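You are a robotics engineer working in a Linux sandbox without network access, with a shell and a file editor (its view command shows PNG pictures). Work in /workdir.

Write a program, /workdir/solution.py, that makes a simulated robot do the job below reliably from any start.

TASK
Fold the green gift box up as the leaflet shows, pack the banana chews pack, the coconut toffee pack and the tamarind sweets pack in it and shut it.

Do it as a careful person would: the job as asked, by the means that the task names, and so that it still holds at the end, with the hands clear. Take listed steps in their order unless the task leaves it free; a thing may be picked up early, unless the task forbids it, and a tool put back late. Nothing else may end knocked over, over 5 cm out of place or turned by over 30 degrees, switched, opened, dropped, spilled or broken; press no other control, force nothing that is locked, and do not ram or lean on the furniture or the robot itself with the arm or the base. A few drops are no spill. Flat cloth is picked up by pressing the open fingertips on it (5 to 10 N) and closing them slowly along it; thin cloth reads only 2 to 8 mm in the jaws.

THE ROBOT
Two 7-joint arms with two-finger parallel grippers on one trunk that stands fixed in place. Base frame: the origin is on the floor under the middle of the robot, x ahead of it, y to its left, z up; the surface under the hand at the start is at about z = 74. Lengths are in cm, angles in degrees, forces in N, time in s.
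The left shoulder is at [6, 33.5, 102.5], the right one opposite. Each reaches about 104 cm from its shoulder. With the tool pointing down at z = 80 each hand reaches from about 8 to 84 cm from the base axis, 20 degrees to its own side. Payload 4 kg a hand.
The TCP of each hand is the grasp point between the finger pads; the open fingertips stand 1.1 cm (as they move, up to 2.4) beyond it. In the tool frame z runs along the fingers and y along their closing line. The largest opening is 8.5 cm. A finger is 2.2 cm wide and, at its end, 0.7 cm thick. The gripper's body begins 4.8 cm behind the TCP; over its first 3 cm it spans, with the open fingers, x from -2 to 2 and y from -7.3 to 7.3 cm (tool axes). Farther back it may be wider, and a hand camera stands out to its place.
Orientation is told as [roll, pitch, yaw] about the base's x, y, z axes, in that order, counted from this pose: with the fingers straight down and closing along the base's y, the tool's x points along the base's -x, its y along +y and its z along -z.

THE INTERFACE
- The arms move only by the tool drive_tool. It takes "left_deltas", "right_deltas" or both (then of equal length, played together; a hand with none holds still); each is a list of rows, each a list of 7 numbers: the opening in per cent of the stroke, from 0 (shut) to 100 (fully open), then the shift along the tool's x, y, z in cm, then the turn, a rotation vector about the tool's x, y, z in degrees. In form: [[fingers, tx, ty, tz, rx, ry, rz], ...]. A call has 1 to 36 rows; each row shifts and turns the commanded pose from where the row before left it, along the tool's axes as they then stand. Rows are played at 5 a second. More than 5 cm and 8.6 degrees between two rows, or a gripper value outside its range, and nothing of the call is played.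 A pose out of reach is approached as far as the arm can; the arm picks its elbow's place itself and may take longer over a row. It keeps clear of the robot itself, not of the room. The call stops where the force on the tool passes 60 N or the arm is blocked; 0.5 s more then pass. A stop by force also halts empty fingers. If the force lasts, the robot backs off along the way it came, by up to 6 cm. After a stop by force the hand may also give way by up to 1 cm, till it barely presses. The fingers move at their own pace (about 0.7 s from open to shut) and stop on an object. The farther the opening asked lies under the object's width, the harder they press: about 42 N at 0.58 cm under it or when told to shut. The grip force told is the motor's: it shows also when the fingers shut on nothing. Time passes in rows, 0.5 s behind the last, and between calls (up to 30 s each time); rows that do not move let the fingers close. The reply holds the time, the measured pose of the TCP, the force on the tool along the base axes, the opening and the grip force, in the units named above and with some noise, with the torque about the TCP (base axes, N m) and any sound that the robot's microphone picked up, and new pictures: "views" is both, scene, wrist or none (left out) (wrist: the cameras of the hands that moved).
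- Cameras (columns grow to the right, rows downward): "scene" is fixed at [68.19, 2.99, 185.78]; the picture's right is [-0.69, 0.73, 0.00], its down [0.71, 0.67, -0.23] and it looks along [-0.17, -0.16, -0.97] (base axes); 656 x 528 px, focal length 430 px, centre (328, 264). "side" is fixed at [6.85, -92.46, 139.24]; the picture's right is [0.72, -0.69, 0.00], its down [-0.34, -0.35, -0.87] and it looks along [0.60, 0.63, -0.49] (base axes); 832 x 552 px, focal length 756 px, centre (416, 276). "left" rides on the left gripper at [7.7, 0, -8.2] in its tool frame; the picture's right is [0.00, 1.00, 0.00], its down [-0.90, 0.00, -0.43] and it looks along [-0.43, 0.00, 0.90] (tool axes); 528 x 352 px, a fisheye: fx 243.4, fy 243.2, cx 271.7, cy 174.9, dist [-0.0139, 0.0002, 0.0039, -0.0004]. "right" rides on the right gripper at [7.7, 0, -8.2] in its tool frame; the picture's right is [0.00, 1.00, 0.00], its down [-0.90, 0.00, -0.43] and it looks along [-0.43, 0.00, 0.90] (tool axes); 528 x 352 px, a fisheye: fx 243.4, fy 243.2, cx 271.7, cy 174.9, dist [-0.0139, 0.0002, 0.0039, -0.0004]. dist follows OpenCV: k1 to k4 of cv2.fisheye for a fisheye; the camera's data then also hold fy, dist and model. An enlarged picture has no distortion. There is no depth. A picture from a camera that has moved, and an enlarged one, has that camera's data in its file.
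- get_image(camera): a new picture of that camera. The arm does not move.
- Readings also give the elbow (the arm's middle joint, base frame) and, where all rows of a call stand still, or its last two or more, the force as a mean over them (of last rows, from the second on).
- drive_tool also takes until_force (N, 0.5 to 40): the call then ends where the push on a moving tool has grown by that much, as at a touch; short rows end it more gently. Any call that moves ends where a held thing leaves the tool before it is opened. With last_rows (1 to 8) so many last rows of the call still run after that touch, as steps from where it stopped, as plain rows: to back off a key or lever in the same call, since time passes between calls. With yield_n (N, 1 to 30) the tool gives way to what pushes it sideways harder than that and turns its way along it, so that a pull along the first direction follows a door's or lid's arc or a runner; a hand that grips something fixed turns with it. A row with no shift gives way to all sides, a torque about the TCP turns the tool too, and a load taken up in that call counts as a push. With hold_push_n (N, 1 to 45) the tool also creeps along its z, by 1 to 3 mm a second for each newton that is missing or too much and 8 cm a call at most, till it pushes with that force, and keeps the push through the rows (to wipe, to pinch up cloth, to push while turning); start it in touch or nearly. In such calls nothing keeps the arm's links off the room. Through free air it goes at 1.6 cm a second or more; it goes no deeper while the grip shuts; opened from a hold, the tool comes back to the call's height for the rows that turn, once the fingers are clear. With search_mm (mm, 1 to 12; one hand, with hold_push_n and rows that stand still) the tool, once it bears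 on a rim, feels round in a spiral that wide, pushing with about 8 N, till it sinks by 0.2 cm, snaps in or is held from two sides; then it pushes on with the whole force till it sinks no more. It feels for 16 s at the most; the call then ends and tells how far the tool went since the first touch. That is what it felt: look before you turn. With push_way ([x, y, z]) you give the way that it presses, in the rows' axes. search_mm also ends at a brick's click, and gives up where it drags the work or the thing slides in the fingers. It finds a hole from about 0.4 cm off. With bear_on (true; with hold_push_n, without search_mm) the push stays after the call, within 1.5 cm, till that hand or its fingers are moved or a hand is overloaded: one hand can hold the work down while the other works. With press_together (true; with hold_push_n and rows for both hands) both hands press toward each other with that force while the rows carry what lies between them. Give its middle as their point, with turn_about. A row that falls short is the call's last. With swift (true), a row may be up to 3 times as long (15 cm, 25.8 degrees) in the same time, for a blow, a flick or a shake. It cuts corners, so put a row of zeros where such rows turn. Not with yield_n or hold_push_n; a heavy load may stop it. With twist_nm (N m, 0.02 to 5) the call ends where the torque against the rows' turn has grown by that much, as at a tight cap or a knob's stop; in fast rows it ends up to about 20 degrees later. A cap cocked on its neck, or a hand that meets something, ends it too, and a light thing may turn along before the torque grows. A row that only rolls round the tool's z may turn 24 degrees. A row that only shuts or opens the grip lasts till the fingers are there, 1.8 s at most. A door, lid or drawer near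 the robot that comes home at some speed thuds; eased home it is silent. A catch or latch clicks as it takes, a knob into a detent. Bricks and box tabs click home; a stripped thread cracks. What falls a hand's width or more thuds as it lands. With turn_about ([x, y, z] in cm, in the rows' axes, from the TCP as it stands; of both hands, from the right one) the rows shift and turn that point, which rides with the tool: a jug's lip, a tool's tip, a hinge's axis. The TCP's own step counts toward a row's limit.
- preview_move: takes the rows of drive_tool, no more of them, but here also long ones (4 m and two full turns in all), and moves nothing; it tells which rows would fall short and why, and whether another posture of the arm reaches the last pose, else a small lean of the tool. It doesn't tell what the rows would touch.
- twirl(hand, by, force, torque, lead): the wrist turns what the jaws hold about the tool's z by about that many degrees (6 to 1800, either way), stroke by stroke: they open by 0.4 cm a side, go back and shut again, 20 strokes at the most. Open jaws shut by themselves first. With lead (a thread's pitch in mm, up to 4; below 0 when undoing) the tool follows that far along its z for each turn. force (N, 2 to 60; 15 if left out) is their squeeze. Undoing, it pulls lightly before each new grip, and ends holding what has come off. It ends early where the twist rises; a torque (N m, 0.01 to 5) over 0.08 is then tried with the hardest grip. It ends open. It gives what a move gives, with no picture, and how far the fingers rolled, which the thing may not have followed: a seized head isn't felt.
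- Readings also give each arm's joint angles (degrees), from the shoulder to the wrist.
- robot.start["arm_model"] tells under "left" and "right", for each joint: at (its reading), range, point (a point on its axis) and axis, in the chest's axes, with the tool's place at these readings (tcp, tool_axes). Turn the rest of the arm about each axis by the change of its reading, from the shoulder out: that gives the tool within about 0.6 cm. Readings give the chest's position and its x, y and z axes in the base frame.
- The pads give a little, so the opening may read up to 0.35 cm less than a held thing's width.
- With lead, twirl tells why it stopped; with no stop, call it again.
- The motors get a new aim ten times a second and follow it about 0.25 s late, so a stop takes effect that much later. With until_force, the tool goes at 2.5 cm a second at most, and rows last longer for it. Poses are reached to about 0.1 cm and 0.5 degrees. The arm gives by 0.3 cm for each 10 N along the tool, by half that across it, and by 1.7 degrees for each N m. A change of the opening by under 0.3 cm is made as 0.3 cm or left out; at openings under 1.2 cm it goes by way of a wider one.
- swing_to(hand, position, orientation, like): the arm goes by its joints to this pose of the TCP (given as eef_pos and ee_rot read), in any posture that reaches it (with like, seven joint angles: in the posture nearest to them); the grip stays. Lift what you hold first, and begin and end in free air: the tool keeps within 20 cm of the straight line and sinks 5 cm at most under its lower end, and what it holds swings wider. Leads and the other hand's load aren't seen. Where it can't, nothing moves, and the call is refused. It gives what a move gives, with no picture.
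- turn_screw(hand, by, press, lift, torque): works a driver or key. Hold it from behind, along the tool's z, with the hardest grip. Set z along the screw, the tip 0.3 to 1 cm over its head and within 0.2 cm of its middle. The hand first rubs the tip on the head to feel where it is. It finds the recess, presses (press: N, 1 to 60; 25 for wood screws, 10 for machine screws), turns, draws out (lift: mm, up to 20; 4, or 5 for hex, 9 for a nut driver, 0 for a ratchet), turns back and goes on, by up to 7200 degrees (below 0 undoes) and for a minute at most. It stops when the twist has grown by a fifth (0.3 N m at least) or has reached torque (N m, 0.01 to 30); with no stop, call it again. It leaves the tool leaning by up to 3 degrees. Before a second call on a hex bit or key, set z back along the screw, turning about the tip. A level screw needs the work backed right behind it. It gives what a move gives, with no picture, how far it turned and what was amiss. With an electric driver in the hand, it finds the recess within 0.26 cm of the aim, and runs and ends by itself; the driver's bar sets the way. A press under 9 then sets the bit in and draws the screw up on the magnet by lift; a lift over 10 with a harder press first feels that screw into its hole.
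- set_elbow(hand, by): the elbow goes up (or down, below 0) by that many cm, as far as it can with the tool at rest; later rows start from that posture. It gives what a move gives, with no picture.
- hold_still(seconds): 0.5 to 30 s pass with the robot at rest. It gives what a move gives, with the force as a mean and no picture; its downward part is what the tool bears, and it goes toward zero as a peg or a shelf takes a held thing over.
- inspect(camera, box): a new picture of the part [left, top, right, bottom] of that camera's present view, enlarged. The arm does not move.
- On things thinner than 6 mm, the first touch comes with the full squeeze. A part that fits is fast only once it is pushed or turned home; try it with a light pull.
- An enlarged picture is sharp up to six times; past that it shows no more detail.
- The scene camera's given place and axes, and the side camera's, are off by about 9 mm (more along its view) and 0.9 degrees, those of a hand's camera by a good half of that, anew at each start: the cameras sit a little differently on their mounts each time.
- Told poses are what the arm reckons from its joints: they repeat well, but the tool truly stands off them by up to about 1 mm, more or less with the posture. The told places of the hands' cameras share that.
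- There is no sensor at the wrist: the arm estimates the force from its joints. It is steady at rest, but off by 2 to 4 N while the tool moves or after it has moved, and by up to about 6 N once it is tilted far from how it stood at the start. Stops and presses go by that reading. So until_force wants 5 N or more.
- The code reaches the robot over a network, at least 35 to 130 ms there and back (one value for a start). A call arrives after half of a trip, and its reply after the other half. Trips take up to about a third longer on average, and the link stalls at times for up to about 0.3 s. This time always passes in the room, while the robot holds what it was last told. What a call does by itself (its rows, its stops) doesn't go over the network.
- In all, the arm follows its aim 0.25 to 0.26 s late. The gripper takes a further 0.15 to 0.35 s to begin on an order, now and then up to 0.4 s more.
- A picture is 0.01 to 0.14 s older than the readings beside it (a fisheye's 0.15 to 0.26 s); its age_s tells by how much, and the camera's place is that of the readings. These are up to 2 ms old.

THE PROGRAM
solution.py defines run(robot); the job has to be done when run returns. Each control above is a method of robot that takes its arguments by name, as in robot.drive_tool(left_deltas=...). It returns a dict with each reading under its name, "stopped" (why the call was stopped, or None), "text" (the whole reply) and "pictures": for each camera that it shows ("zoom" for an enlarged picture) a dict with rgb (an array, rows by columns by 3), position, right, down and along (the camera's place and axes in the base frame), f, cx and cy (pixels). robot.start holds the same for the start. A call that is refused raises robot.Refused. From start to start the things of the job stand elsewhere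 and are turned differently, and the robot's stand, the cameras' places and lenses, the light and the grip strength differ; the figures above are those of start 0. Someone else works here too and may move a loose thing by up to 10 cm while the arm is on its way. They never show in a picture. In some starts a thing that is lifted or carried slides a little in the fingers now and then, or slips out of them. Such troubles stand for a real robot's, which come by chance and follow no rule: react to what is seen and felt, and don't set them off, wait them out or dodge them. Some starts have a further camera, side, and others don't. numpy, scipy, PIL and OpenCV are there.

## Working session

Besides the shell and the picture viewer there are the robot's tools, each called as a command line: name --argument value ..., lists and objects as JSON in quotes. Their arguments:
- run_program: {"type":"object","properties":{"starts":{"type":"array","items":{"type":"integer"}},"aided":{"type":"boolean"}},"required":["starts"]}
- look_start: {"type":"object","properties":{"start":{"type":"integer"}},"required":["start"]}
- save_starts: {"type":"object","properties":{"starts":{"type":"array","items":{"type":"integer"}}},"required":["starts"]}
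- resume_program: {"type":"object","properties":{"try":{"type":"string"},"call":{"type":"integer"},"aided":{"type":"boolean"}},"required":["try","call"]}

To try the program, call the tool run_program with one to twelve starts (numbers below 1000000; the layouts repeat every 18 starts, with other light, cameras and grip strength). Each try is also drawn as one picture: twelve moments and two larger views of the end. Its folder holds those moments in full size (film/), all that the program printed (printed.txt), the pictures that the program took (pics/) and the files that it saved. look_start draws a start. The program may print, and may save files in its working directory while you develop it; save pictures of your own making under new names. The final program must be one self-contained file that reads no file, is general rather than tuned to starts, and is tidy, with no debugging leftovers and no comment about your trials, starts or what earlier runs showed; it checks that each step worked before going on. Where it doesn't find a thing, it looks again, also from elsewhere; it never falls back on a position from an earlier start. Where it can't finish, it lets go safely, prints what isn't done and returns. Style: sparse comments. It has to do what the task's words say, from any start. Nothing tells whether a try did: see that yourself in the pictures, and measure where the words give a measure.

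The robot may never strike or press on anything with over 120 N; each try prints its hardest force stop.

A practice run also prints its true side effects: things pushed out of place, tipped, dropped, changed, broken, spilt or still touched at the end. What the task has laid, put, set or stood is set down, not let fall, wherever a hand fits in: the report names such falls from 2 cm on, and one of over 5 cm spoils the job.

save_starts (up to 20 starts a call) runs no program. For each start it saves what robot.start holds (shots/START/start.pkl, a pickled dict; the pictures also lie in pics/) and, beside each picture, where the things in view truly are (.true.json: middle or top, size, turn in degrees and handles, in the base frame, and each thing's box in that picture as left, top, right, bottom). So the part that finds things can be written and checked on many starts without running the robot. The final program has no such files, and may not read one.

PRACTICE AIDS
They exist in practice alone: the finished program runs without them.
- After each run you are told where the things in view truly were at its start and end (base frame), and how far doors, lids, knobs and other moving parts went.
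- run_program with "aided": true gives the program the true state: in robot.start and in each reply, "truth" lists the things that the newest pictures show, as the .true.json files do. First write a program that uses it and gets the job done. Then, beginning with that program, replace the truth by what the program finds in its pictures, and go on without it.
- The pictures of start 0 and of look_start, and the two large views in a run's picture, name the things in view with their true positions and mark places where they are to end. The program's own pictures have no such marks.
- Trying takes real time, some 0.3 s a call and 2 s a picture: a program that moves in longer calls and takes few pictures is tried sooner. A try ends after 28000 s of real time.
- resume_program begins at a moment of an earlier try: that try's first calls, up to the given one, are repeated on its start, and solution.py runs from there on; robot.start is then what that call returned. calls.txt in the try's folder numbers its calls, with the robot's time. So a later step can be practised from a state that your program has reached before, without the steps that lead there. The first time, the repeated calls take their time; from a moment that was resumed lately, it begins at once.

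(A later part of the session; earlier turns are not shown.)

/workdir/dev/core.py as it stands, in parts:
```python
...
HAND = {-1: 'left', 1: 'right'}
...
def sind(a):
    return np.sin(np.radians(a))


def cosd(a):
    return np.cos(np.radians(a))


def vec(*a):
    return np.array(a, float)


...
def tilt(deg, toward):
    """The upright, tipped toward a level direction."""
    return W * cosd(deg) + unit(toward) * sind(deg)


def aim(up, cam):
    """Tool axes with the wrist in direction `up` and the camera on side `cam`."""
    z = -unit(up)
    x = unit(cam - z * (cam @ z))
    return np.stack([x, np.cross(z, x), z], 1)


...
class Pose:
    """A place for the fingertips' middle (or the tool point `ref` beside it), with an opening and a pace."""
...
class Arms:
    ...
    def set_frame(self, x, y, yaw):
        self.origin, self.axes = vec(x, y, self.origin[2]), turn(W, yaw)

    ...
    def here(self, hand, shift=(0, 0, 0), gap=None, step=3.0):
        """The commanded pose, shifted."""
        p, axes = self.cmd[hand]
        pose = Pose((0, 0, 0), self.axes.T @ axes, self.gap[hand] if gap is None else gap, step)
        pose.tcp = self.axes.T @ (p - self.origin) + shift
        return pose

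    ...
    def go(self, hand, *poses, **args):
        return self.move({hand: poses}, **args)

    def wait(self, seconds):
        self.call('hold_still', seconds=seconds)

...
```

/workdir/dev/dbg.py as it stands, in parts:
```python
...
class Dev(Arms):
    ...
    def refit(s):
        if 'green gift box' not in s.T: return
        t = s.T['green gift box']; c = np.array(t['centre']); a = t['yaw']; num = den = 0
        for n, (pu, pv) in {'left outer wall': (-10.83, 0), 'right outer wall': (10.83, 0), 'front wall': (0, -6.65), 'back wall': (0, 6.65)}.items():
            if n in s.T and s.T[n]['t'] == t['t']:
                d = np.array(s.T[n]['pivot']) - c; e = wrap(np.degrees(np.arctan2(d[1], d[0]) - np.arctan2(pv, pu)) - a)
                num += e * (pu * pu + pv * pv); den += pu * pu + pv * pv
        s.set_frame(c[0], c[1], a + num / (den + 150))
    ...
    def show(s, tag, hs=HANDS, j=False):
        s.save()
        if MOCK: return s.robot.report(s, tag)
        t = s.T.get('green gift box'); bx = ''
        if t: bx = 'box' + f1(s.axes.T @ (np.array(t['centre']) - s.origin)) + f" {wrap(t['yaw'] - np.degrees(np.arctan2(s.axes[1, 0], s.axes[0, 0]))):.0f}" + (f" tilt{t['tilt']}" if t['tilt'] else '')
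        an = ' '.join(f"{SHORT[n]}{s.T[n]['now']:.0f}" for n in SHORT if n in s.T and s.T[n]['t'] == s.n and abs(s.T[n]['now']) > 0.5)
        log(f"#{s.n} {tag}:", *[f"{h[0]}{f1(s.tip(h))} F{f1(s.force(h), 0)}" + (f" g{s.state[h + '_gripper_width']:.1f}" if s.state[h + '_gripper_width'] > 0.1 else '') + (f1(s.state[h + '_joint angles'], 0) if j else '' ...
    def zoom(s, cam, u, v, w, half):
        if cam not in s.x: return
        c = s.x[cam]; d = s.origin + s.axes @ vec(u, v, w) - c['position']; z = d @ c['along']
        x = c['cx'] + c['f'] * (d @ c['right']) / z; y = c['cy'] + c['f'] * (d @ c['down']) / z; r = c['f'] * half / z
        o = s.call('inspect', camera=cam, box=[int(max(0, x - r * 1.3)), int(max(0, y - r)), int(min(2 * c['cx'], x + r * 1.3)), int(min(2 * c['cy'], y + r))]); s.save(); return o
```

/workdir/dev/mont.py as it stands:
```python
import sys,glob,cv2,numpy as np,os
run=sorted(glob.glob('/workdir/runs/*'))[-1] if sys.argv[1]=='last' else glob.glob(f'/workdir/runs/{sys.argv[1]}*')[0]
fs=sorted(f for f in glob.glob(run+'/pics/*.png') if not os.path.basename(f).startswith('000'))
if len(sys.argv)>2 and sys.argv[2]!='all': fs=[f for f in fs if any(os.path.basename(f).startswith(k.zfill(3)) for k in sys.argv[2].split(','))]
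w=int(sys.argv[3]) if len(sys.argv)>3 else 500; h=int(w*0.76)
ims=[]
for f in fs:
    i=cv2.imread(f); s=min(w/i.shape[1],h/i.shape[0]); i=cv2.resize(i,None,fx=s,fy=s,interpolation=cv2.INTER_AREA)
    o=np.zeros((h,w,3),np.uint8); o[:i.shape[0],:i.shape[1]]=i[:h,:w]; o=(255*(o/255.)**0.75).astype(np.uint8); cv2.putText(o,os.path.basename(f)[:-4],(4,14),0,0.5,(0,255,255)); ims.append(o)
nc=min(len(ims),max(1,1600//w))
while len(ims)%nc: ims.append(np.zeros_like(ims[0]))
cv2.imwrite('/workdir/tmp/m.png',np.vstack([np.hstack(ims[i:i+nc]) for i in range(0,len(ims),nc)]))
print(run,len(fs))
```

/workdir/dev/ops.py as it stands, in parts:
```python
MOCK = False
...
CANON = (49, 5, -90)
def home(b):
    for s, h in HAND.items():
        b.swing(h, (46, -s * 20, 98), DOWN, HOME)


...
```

```bash
cd /workdir; cat > dev/a4.py <<'E'

RESUME = '028_start16'
def run(robot):
    b = Dev(robot); s = -1; F, H = HAND[s], HAND[-s]
    if MOCK:
        b.set_frame(*CANON); home(b); b.x['an'] = dict(FW=90, BW=88, LID=-16, LFE=90, RFE=90, LBE=90, RBE=90, LO=90, LT=65, LI=115, RO=90, RT=90, RI=90)
        b.go(H, Pose((-s * 10.5, 0, 9), aim(W, s * U), 4)); b.go(F, Pose((s * 10.5, 0, 9), aim(W, -V), 4)); b.show('start')
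    def jaws(x, w, gap, lean, step=1.0, finger=1, v=0):
        across = vec(s * cosd(lean), 0, -sind(lean))
        return Pose(vec(s * x, v, w) + across * finger * gap / 2, aim(tilt(lean, s * U), -V), gap, step)
    b.zoom('side', s * 8, 0, 5, 14); b.refit()
    top = lambda x, w, lean, step: jaws(x, w, 0, lean, step, v=2)
    b.go(F, jaws(9, 3.1, 3, 0)); b.wait(0.5)
    b.go(F, jaws(8.5, 9, 4, 0, 2), top(17, 10, 30, 2), top(17.5, 6.5, 50, 2))
    b.go(F, top(15.3, 6.2, 50, 1), top(13.2, 7.0, 45, 1), top(10.8, 7.35, 30, 1), top(10.4, 6.8, 15, 0.3), top(10.2, 5.7, 0, 0.3)); b.show('press', F)
    b.go(H, b.here(H, W * 2, step=0.7), b.here(H, W * 6)); b.show('H off', F)
    b.go(H, jaws(-4, 12, 0, -25, 3, v=-2.5), jaws(3, 6, 0, -45, 2, v=-2.5), jaws(4.5, 4, 0, -45, 1, v=-2.5)); b.show('H in', j=True)
    b.go(H, jaws(8.5, 3, 0, -45, 1, v=-2.5)); b.show('push')
    b.go(H, jaws(9.4, 3, 0, -45, 0.3, v=-2.5)); b.show('push')
    b.go(H, jaws(9.9, 3, 0, -45, 0.3, v=-2.5)); b.show('push')
    b.go(F, top(10.2, 5.3, 0, 0.2)); b.show('press')
    b.go(F, top(10.2, 4.9, 0, 0.2)); b.show('press'); b.wait(3); b.show('held')
    b.go(H, jaws(6, 4, 0, -45, 1, v=-2.5), jaws(-4, 12, 0, -25, 3, v=-2.5)); b.show('H out')
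    b.go(F, top(10.2, 8, 0, 0.6), top(17, 12, 0, 2)); b.wait(2); b.show('off', F)
    b.zoom('side', s * 8, 0, 5, 14); b.zoom('scene', s * 8, 0, 5, 14); b.show('end', F)
E
dev/mk ops.py a4.py; python3 dev/mock.py 2>&1 | grep -v ': *$'
```

```text
  13s press: left j7=159 | l LBE~follower:0.8 LO~follower:0.2 LT~follower:0.2 LI~follower:0.6
  15s H off: | l LBE~follower:0.8 LO~follower:0.2 LT~follower:0.2 LI~follower:0.6
  19s H in: hands 2.1 link/link | l LBE~follower:0.8 LO~follower:0.2 LT~follower:0.2 LI~follower:0.6
  21s push: hands 0.8 palm/link | l LBE~follower:0.8 LO~follower:0.2 LT~follower:0.2 LI~follower:0.6
  22s push: hands 0.4 link/palm | l LBE~follower:0.8 LO~follower:0.2 LT~follower:0.2 LI~follower:0.6 | r LI~follower:0.8
  23s push: hands 0.2 link/palm | l LBE~follower:0.8 LO~follower:0.2 LT~follower:0.2 LI~follower:0.6 | r LFE~follower:0.6 LO~follower:0.9 LI~follower:0.3
  24s press: hands 0.2 link/palm | l LBE~follower:0.5 LO~follower:-0.1 LT~follower:-0.0 LI~follower:0.4 | r LFE~follower:0.6 LO~follower:0.9 LI~follower:0.3
  25s press: hands 0.2 palm/link | l LBE~follower:0.3 LO~follower:-0.1 LT~follower:-0.0 LI~follower:0.4 | r LFE~follower:0.6 LO~follower:0.9 LI~follower:0.3
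  28s held: | l LBE~follower:0.3 LO~follower:-0.1 LT~follower:-0.0 LI~follower:0.4 | r LFE~follower:0.6 LO~follower:0.9 LI~follower:0.3
  30s H out: hands 0.2 link/palm | l LBE~follower:0.3 LO~follower:-0.1 LT~follower:-0.0 LI~follower:0.4
```

resume_program --try "runs/028_start16" --call 133 --aided true

```text
start 16: the program ran to its end; ended at 365 s after 18 calls; force stops 0; side effects: none; picture: runs/030_start16/film.png
truly, at the start (base frame, cm): green gift box middle [52.9, -4.0, 74.1], turned -69.0 degrees; banana chews pack middle [44.2, 39.0, 75.1], turned -81.0 degrees; green gift box inside top [53.2, -3.9, 74.3], turned -69.0 degrees; coconut toffee pack middle [56.3, 27.6, 75.1], turned 3.0 degrees; tamarind sweets pack middle [40.9, -32.8, 75.1], turned -10.0 degrees; green gift box left inner wall middle [45.3, 15.8, 74.1], turned to 0.0 degrees (shut 90.0, open 0.0); green gift box left wall top middle [46.6, 12.5, 74.1], turned to 0.0 degrees (shut 90.0, open 0.0); green gift box front wall middle [43.6, -7.5, 74.1], turned to 0.0 degrees (shut 90.0, open 0.0); green gift box right front ear middle [48.6, -20.1, 74.1], turned to -0.0 degrees (shut 90.0, open 0.0); green gift box left outer wall middle [47.8, 9.2, 74.1], turned to 0.0 degrees (shut 90.0, open 0.0); green gift box left front ear middle [38.9, 5.1, 74.1], turned to -0.0 degrees (shut 90.0, open 0.0); green gift box right outer wall middle [57.9, -17.2, 74.1], turned to 0.0 degrees (shut 90.0, open 0.0); green gift box left back ear middle [57.2, 12.1, 74.1], turned to 0.0 degrees (shut 90.0, open 0.0); green gift box right wall top middle [59.2, -20.5, 74.1], turned to 0.0 degrees (shut 90.0, open 0.0); green gift box right inner wall middle [60.4, -23.8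, 74.1], turned to 0.0 degrees (shut 90.0, open 0.0); green gift box back wall middle [62.1, -0.5, 74.1], turned to -0.0 degrees (shut 90.0, open 0.0)
truly, at the end (base frame, cm): green gift box middle [50.4, 5.1, 74.1], turned -90.0 degrees; banana chews pack middle [42.1, 46.1, 75.1], turned 180.0 degrees; green gift box inside top [50.8, 5.1, 74.3], turned -90.0 degrees; coconut toffee pack middle [56.1, 46.1, 75.1], turned 0.0 degrees; tamarind sweets pack middle [41.9, -38.1, 75.1], turned 0.0 degrees; green gift box left wall top middle [50.2, 19.9, 79.6], turned to 39.8 degrees (shut 90.0, open 0.0); green gift box left inner wall middle [50.3, 16.8, 80.8], turned to 73.6 degrees (shut 90.0, open 0.0); green gift box left lid wing middle [60.1, 17.3, 86.8], turned to 3.9 degrees (shut 90.0, open 0.0); green gift box right front ear middle [46.6, -5.9, 77.4], turned to 81.4 degrees (shut 90.0, open 0.0); green gift box front wall middle [43.5, 5.0, 77.4], turned to 87.1 degrees (shut 90.0, open 0.0); green gift box left outer wall middle [50.2, 17.9, 76.7], turned to 52.0 degrees (shut 90.0, open 0.0); green gift box left back ear middle [54.3, 15.8, 77.6], turned to 86.1 degrees (shut 90.0, open 0.0); green gift box lid middle [60.3, 5.2, 86.6], turned to -16.8 degrees (shut 90.0, open 0.0); green gift box right back ear middle [54.5, -5.5, 77.6], turned to 88.0 degrees (shut 90.0, open 0.0); green gift box left front ear middle [46.5, 15.6, 77.4], turned to 88.7 degrees (shut 90.0, open 0.0); green gift box right lid wing middle [60.5, -7.0, 86.7], turned to 0.1 degrees (shut 90.0, open 0.0)
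truly, parts that move: green gift box left inner wall turns from 90 (shut) to 0 (open) degrees: 0 at the start, 0 to 121.7 on the way, 73.6 at the end; green gift box left wall top turns from 90 (shut) to 0 (open) degrees: 0 at the start, 0 to 69.9 on the way, 39.8 at the end; green gift box front wall turns from 90 (shut) to 0 (open) degrees: 0 at the start, 0 to 91.4 on the way, 87.1 at the end; green gift box right front ear turns from 90 (shut) to 0 (open) degrees: -0 at the start, -0 to 83.9 on the way, 81.4 at the end; green gift box left outer wall turns from 90 (shut) to 0 (open) degrees: 0 at the start, 0 to 90.6 on the way, 52 at the end; green gift box left front ear turns from 90 (shut) to 0 (open) degrees: -0 at the start, -0 to 97.2 on the way, 88.7 at the end; green gift box right outer wall turns from 90 (shut) to 0 (open) degrees: 0 at the start, 0 to 0.3 on the way, 0.3 at the end; green gift box left back ear turns from 90 (shut) to 0 (open) degrees: 0 at the start, 0 to 92.8 on the way, 86.1 at the end
```

```bash
cd /workdir; dev/lg | sed 's/LID-1[67] //; s/ RFE8[1-9]//; s/ RBE8[5-9]//; s/ LW4//; s/ LFE[89][890]//; s/ LBE[89][690]//'; python3 dev/mont.py last all 400
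```

```text
resumed 134 330.9 330.9
#139 press: l[-10.4 2.1 6.9] F[-6 -7 24] box[-0.1 0.1 0.1] -1 LFE97 LBE93 LO91 LT62 LI64
#140 H off: l[-10.4 2.1 6.9] F[-6 -7 24] box[-0.1 0.2 0.1] -1 BW84 LFE96 LBE92 LO90 LT64 LI64
#141 H in: l[-10.4 2.1 6.9] F[-6 -7 24][-11 52 -56 93 48 62 119] r[-4.6 -2.6 4.0] F[-1 2 -1][-10 70 -62 102 51 16 119] box[-0.1 0.2 0.1] -1 FW91 BW84 LO90 LT66 LI64
#142 push: l[-10.4 2.1 6.9] F[-6 -7 23] r[-8.5 -2.5 3.0] F[1 1 -3] box[0.0 0.2 0.1] -1 FW91 BW84 LO90 LT67 LI93
#143 push: l[-10.4 2.1 6.9] F[-6 -7 23] r[-9.3 -2.5 3.0] F[2 1 -3] box[0.0 0.2 0.1] -1 FW91 BW84 LO90 LT68 LI103
#144 push: l[-10.4 2.1 6.9] F[-6 -7 23] r[-9.6 -2.5 3.0] F[5 1 -1] box[0.0 0.2 0.1] -1 FW91 BW84 LO90 LT69 LI107
#145 press: l[-10.4 2.1 6.9] F[-7 -7 29] r[-9.6 -2.5 3.0] F[5 1 -2] box[0.0 0.2 0.1] -1 FW91 BW84 LO90 LT69 LI107
#146 press: l[-10.4 2.1 6.9] F[-8 -9 37] r[-9.6 -2.5 3.0] F[5 2 -2] box[0.0 0.2 0.1] -1 FW91 BW84 LO90 LT69 LI107
#147 held: l[-10.4 2.2 6.9] F[-8 -9 37] r[-9.6 -2.5 3.0] F[5 1 -2] box[0.0 0.2 0.1] -1 FW91 BW84 LO90 LT70 LI107
#148 H out: l[-10.4 2.2 6.9] F[-8 -9 37] r[4.0 -2.5 12.0] F[-2 0 -2] box[0.0 0.2 0.1] -1 FW91 BW84 LO90 LT70 LI107
#150 off: l[-17.0 2.0 12.0] F[0 -1 2] box[0.3 0.2 0.1] -1 FW87 LO52 LT40 LI74
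#152 end: l[-17.0 2.0 12.0] F[0 -1 2] box[0.3 0.2 0.1] -1 FW87 LO52 LT40 LI74
/workdir/runs/030_start16 3
```

```bash
cd /workdir; ls; ls dev runs | head -80; cat dev/core.py; cat dev/dbg.py
```

```text
__pycache__
dev
pics
runs
shots
solution.py
start0
tmp
dev:
a1.py
a2.py
a3.py
a4.py
core.py
d1.py
dbg.py
e1.py
e2.py
e3.py
e4.py
e5.py
e6.py
e7.py
e8.py
e9.py
kin.py
lg
lib0.py
lib1.py
mk
mock.py
mont.py
ops.py
p1.py
viz.py

runs:
002_start1
003_start1
004_start16
005_start16
006_start16
007_start16
008_start16
009_start16
010_start16
011_start16
012_start16
013_start16
014_start16
015_start16
016_start16
017_start16
018_start16
019_start16
020_start16
021_start16
022_start16
023_start16
024_start16
025_start16
026_start16
027_start16
028_start16
029_start16
030_start16
import re

import cv2
import numpy as np
from scipy.spatial.transform import Rotation as Rot

HANDS = ('left', 'right')
HAND = {-1: 'left', 1: 'right'}
DOWN = np.diag([-1., 1., -1.])
U, V, W = np.eye(3)
STROKE = 8.5
CARD = 0.3


def sind(a):
    return np.sin(np.radians(a))


def cosd(a):
    return np.cos(np.radians(a))


def vec(*a):
    return np.array(a, float)


def unit(a):
    return np.asarray(a, float) / np.linalg.norm(a)


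def turn(axis, deg):
    return Rot.from_rotvec(unit(axis) * np.radians(deg)).as_matrix()


def wrap(a, period=360):
    return (a + period / 2) % period - period / 2


def tilt(deg, toward):
    """The upright, tipped toward a level direction."""
    return W * cosd(deg) + unit(toward) * sind(deg)


def aim(up, cam):
    """Tool axes with the wrist in direction `up` and the camera on side `cam`."""
    z = -unit(up)
    x = unit(cam - z * (cam @ z))
    return np.stack([x, np.cross(z, x), z], 1)


def reach(gap):
    """How far the fingertips stand beyond the TCP at this opening."""
    return np.sqrt(5.75 ** 2 - (gap / 2 - 0.57) ** 2) - 3.3


def between(start, end, steps):
    """Even steps from one (position, axes, opening) to another."""
    spin = Rot.from_matrix(start[1].T @ end[1]).as_rotvec()
    return [(start[0] + (end[0] - start[0]) * t, start[1] @ Rot.from_rotvec(spin * t).as_matrix(),
             start[2] + (end[2] - start[2]) * t) for t in np.arange(1, steps + 1) / steps]


class Pose:
    """A place for the fingertips' middle (or the tool point `ref` beside it), with an opening and a pace."""

    def __init__(self, at, axes, gap=0.0, step=3.0, ref=(0, 0, 0)):
        self.axes, self.gap, self.step = axes, gap, step
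        self.tcp = vec(*at) - axes @ (vec(*ref) + W * reach(gap))


class Arms:
    """Plays poses given in the box's frame: u to the right, v toward the lid, w up from the table."""

    def __init__(self, robot):
        self.robot = robot
        self.state = robot.start
        self.origin, self.axes = vec(0, 0, 74), np.eye(3)
        self.gap = {h: min(STROKE, self.state[h + '_gripper_width']) for h in HANDS}
        self.cmd = {h: self.measured(h) for h in HANDS}

    def call(self, name, **args):
        reply = getattr(self.robot, name)(**args)
        if 'left_eef_pos' in reply:
            self.state = reply
        return reply

    def measured(self, hand):
        axes = Rot.from_euler('xyz', self.state[hand + '_ee_rot'], degrees=True).as_matrix() @ DOWN
        return vec(*self.state[hand + '_eef_pos']), axes

    def set_frame(self, x, y, yaw):
        self.origin, self.axes = vec(x, y, self.origin[2]), turn(W, yaw)

    def tip(self, hand):
        p, axes = self.measured(hand)
        return self.axes.T @ (p + axes[:, 2] * reach(min(STROKE, self.state[hand + '_gripper_width'])) - self.origin)

    def force(self, hand):
        return self.axes.T @ vec(*self.state[hand + '_contact_force'])

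    def here(self, hand, shift=(0, 0, 0), gap=None, step=3.0):
        """The commanded pose, shifted."""
        p, axes = self.cmd[hand]
        pose = Pose((0, 0, 0), self.axes.T @ axes, self.gap[hand] if gap is None else gap, step)
        pose.tcp = self.axes.T @ (p - self.origin) + shift
        return pose

    def rows(self, hand, poses):
        track = [(*self.cmd[hand], self.gap[hand])]
        for pose in poses:
            p, axes, _ = track[-1]
            q, to = self.origin + self.axes @ pose.tcp, self.axes @ pose.axes
            steps = max(np.linalg.norm(q - p) / pose.step, np.degrees(Rot.from_matrix(axes.T @ to).magnitude()) / 8, 1)
            track += between(track[-1], (q, to, pose.gap), int(np.ceil(steps - 1e-6)))
        return track[1:]

    def move(self, plans, **args):
        """Plays a list of poses for each hand; tells whether it ran to its end."""
        tracks = {h: self.rows(h, poses) for h, poses in plans.items()}
        length = max(map(len, tracks.values()))
        tracks = {h: track + track[-1:] * (length - len(track)) for h, track in tracks.items()}
        while any(tracks.values()):
            deltas = {}
            for hand, track in tracks.items():
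                p, axes = self.cmd[hand]
                deltas[hand + '_deltas'] = rows = []
                for q, to, gap in track[:36]:
                    spin = Rot.from_matrix(axes.T @ to).as_rotvec(degrees=True)
                    rows.append([float(x) for x in (np.clip(gap / STROKE * 100, 0, 100), *axes.T @ (q - p), *spin)])
                    p, axes, self.gap[hand] = q, to, gap
                self.cmd[hand] = p, axes
            reply = self.call('drive_tool', **deltas, **args)
            parted = re.search(r'stopped in row (\d+).*left the tool', reply['text'])
            if parted:
                # Fingers coming off the card end the call too: take up both hands' aims again.
                tracks = {h: track[int(parted[1]) - 1:] for h, track in tracks.items()}
                length = max(map(len, tracks.values()))
                for hand in HANDS:
                    track = tracks.get(hand) or [(*self.cmd[hand], self.gap[hand])] * length
                    self.cmd[hand] = self.measured(hand)
                    tracks[hand] = between((*self.cmd[hand], track[0][2]), track[0], 3) + track[1:]
                continue
            short = [h for h in HANDS if reply['stopped'] or h + ' hand out of reach' in reply['text']]
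            for hand in short:
                self.cmd[hand] = self.measured(hand)
            if short:
                return False
            tracks = {h: track[36:] for h, track in tracks.items()}
        return True

    def go(self, hand, *poses, **args):
        return self.move({hand: poses}, **args)

    def wait(self, seconds):
        self.call('hold_still', seconds=seconds)

    def swing(self, hand, position, axes, like):
        angles = Rot.from_matrix(axes @ DOWN).as_euler('xyz', degrees=True)
        self.call('swing_to', hand=hand, position=[float(x) for x in position],
                  orientation=[float(x) for x in angles], like=list(like))
        self.cmd = {h: self.measured(h) for h in HANDS}


# ---------------------------------------------------------------- dev only
import pickle, os, sys
LOG = open('log.txt', 'w')
RESUME = None
def log(*a):
    print(*a, file=LOG); LOG.flush()
def f1(v, n=1): return '[' + ' '.join(f'{x:.{n}f}' for x in v) + ']'
SHORT = {'front wall': 'FW', 'back wall': 'BW', 'lid': 'LID', 'tuck flap': 'TK'}
for s_, S_ in (('left', 'L'), ('right', 'R')):
    for n_, N_ in (('front ear', 'FE'), ('back ear', 'BE'), ('outer wall', 'O'), ('wall top', 'T'), ('inner wall', 'I'), ('lid wing', 'W')): SHORT[s_ + ' ' + n_] = S_ + N_
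class Dev(Arms):
    def __init__(s, robot):
        Arms.__init__(s, robot); s.n = 0; s.T = {}; s.x = {}; s.states = {}; s.last = {}
        if s.state['time'] > 0.5 and RESUME:
            st = pickle.load(open(f'/workdir/runs/{RESUME}/states.pkl', 'rb'))
            k = min(st, key=lambda k: (abs(st[k]['time'] - s.state['time']), -k)); d = st[k]
            s.cmd, s.gap, s.origin, s.axes, s.n, s.x, s.T = d['cmd'], d['gap'], d['origin'], d['axes'], k, d['x'], d['T']
            s.states = {j: v for j, v in st.items() if j <= k}
            log('resumed', k, d['time'], s.state['time'])
        else:
            for cam, c in robot.start.get('pictures', {}).items():
                if cam in ('scene', 'side'): s.x[cam] = {k: v for k, v in c.items() if k != 'rgb'}
        s.take(s.state)
    def take(s, o):
        for t in o.get('truth', []): t['t'] = s.n; s.T[t['name'].replace('green gift box ', '')] = t
    def save(s):
        s.states[s.n] = pickle.loads(pickle.dumps(dict(time=s.state['time'], cmd=s.cmd, gap=s.gap, origin=s.origin, axes=s.axes, x=s.x, T=s.T, o={k: v for k, v in s.state.items() if k not in ('pictures', 'truth', 'arm_model')})))
        pickle.dump(s.states, open('states.pkl', 'wb'))
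    def call(s, name, **kw):
        s.save()
        o = Arms.call(s, name, **kw); s.n += 1; s.take(o)
        for l in o['text'].split('\n'):
            if any(k in l for k in ('sound', 'heard', 'click', 'short', 'stopped', 'reach')): log(f'   #{s.n}>>', l[:170])
        return o
    def move(s, plans, soft=False, **kw):
        ok = Arms.move(s, plans, **kw)
        if not ok and not soft and not kw: s.show('FAILED', j=True); s.zoom('side', 0, 0, 4, 25); s.zoom('scene', 0, 0, 4, 25); raise RuntimeError('move failed')
        return ok
    def pack(s, key):
        t = next(t for n, t in s.T.items() if key in n); return (*t['centre'][:2], t['yaw'])
    def where(s): return s.origin[0], s.origin[1], np.degrees(np.arctan2(s.axes[1, 0], s.axes[0, 0]))
    def refit(s):
        if 'green gift box' not in s.T: return
        t = s.T['green gift box']; c = np.array(t['centre']); a = t['yaw']; num = den = 0
        for n, (pu, pv) in {'left outer wall': (-10.83, 0), 'right outer wall': (10.83, 0), 'front wall': (0, -6.65), 'back wall': (0, 6.65)}.items():
            if n in s.T and s.T[n]['t'] == t['t']:
                d = np.array(s.T[n]['pivot']) - c; e = wrap(np.degrees(np.arctan2(d[1], d[0]) - np.arctan2(pv, pu)) - a)
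                num += e * (pu * pu + pv * pv); den += pu * pu + pv * pv
        s.set_frame(c[0], c[1], a + num / (den + 150))
    def angle(s, short, default=0):
        return next((s.T[n]['now'] for n in SHORT if SHORT[n] == short and n in s.T), default)
    def show(s, tag, hs=HANDS, j=False):
        s.save()
        if MOCK: return s.robot.report(s, tag)
        t = s.T.get('green gift box'); bx = ''
        if t: bx = 'box' + f1(s.axes.T @ (np.array(t['centre']) - s.origin)) + f" {wrap(t['yaw'] - np.degrees(np.arctan2(s.axes[1, 0], s.axes[0, 0]))):.0f}" + (f" tilt{t['tilt']}" if t['tilt'] else '')
        an = ' '.join(f"{SHORT[n]}{s.T[n]['now']:.0f}" for n in SHORT if n in s.T and s.T[n]['t'] == s.n and abs(s.T[n]['now']) > 0.5)
        log(f"#{s.n} {tag}:", *[f"{h[0]}{f1(s.tip(h))} F{f1(s.force(h), 0)}" + (f" g{s.state[h + '_gripper_width']:.1f}" if s.state[h + '_gripper_width'] > 0.1 else '') + (f1(s.state[h + '_joint angles'], 0) if j else '') for h in ([hs] if isinstance(hs, str) else hs)], bx, an)
    def zoom(s, cam, u, v, w, half):
        if cam not in s.x: return
        c = s.x[cam]; d = s.origin + s.axes @ vec(u, v, w) - c['position']; z = d @ c['along']
        x = c['cx'] + c['f'] * (d @ c['right']) / z; y = c['cy'] + c['f'] * (d @ c['down']) / z; r = c['f'] * half / z
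        o = s.call('inspect', camera=cam, box=[int(max(0, x - r * 1.3)), int(max(0, y - r)), int(min(2 * c['cx'], x + r * 1.3)), int(min(2 * c['cy'], y + r))]); s.save(); return o
```

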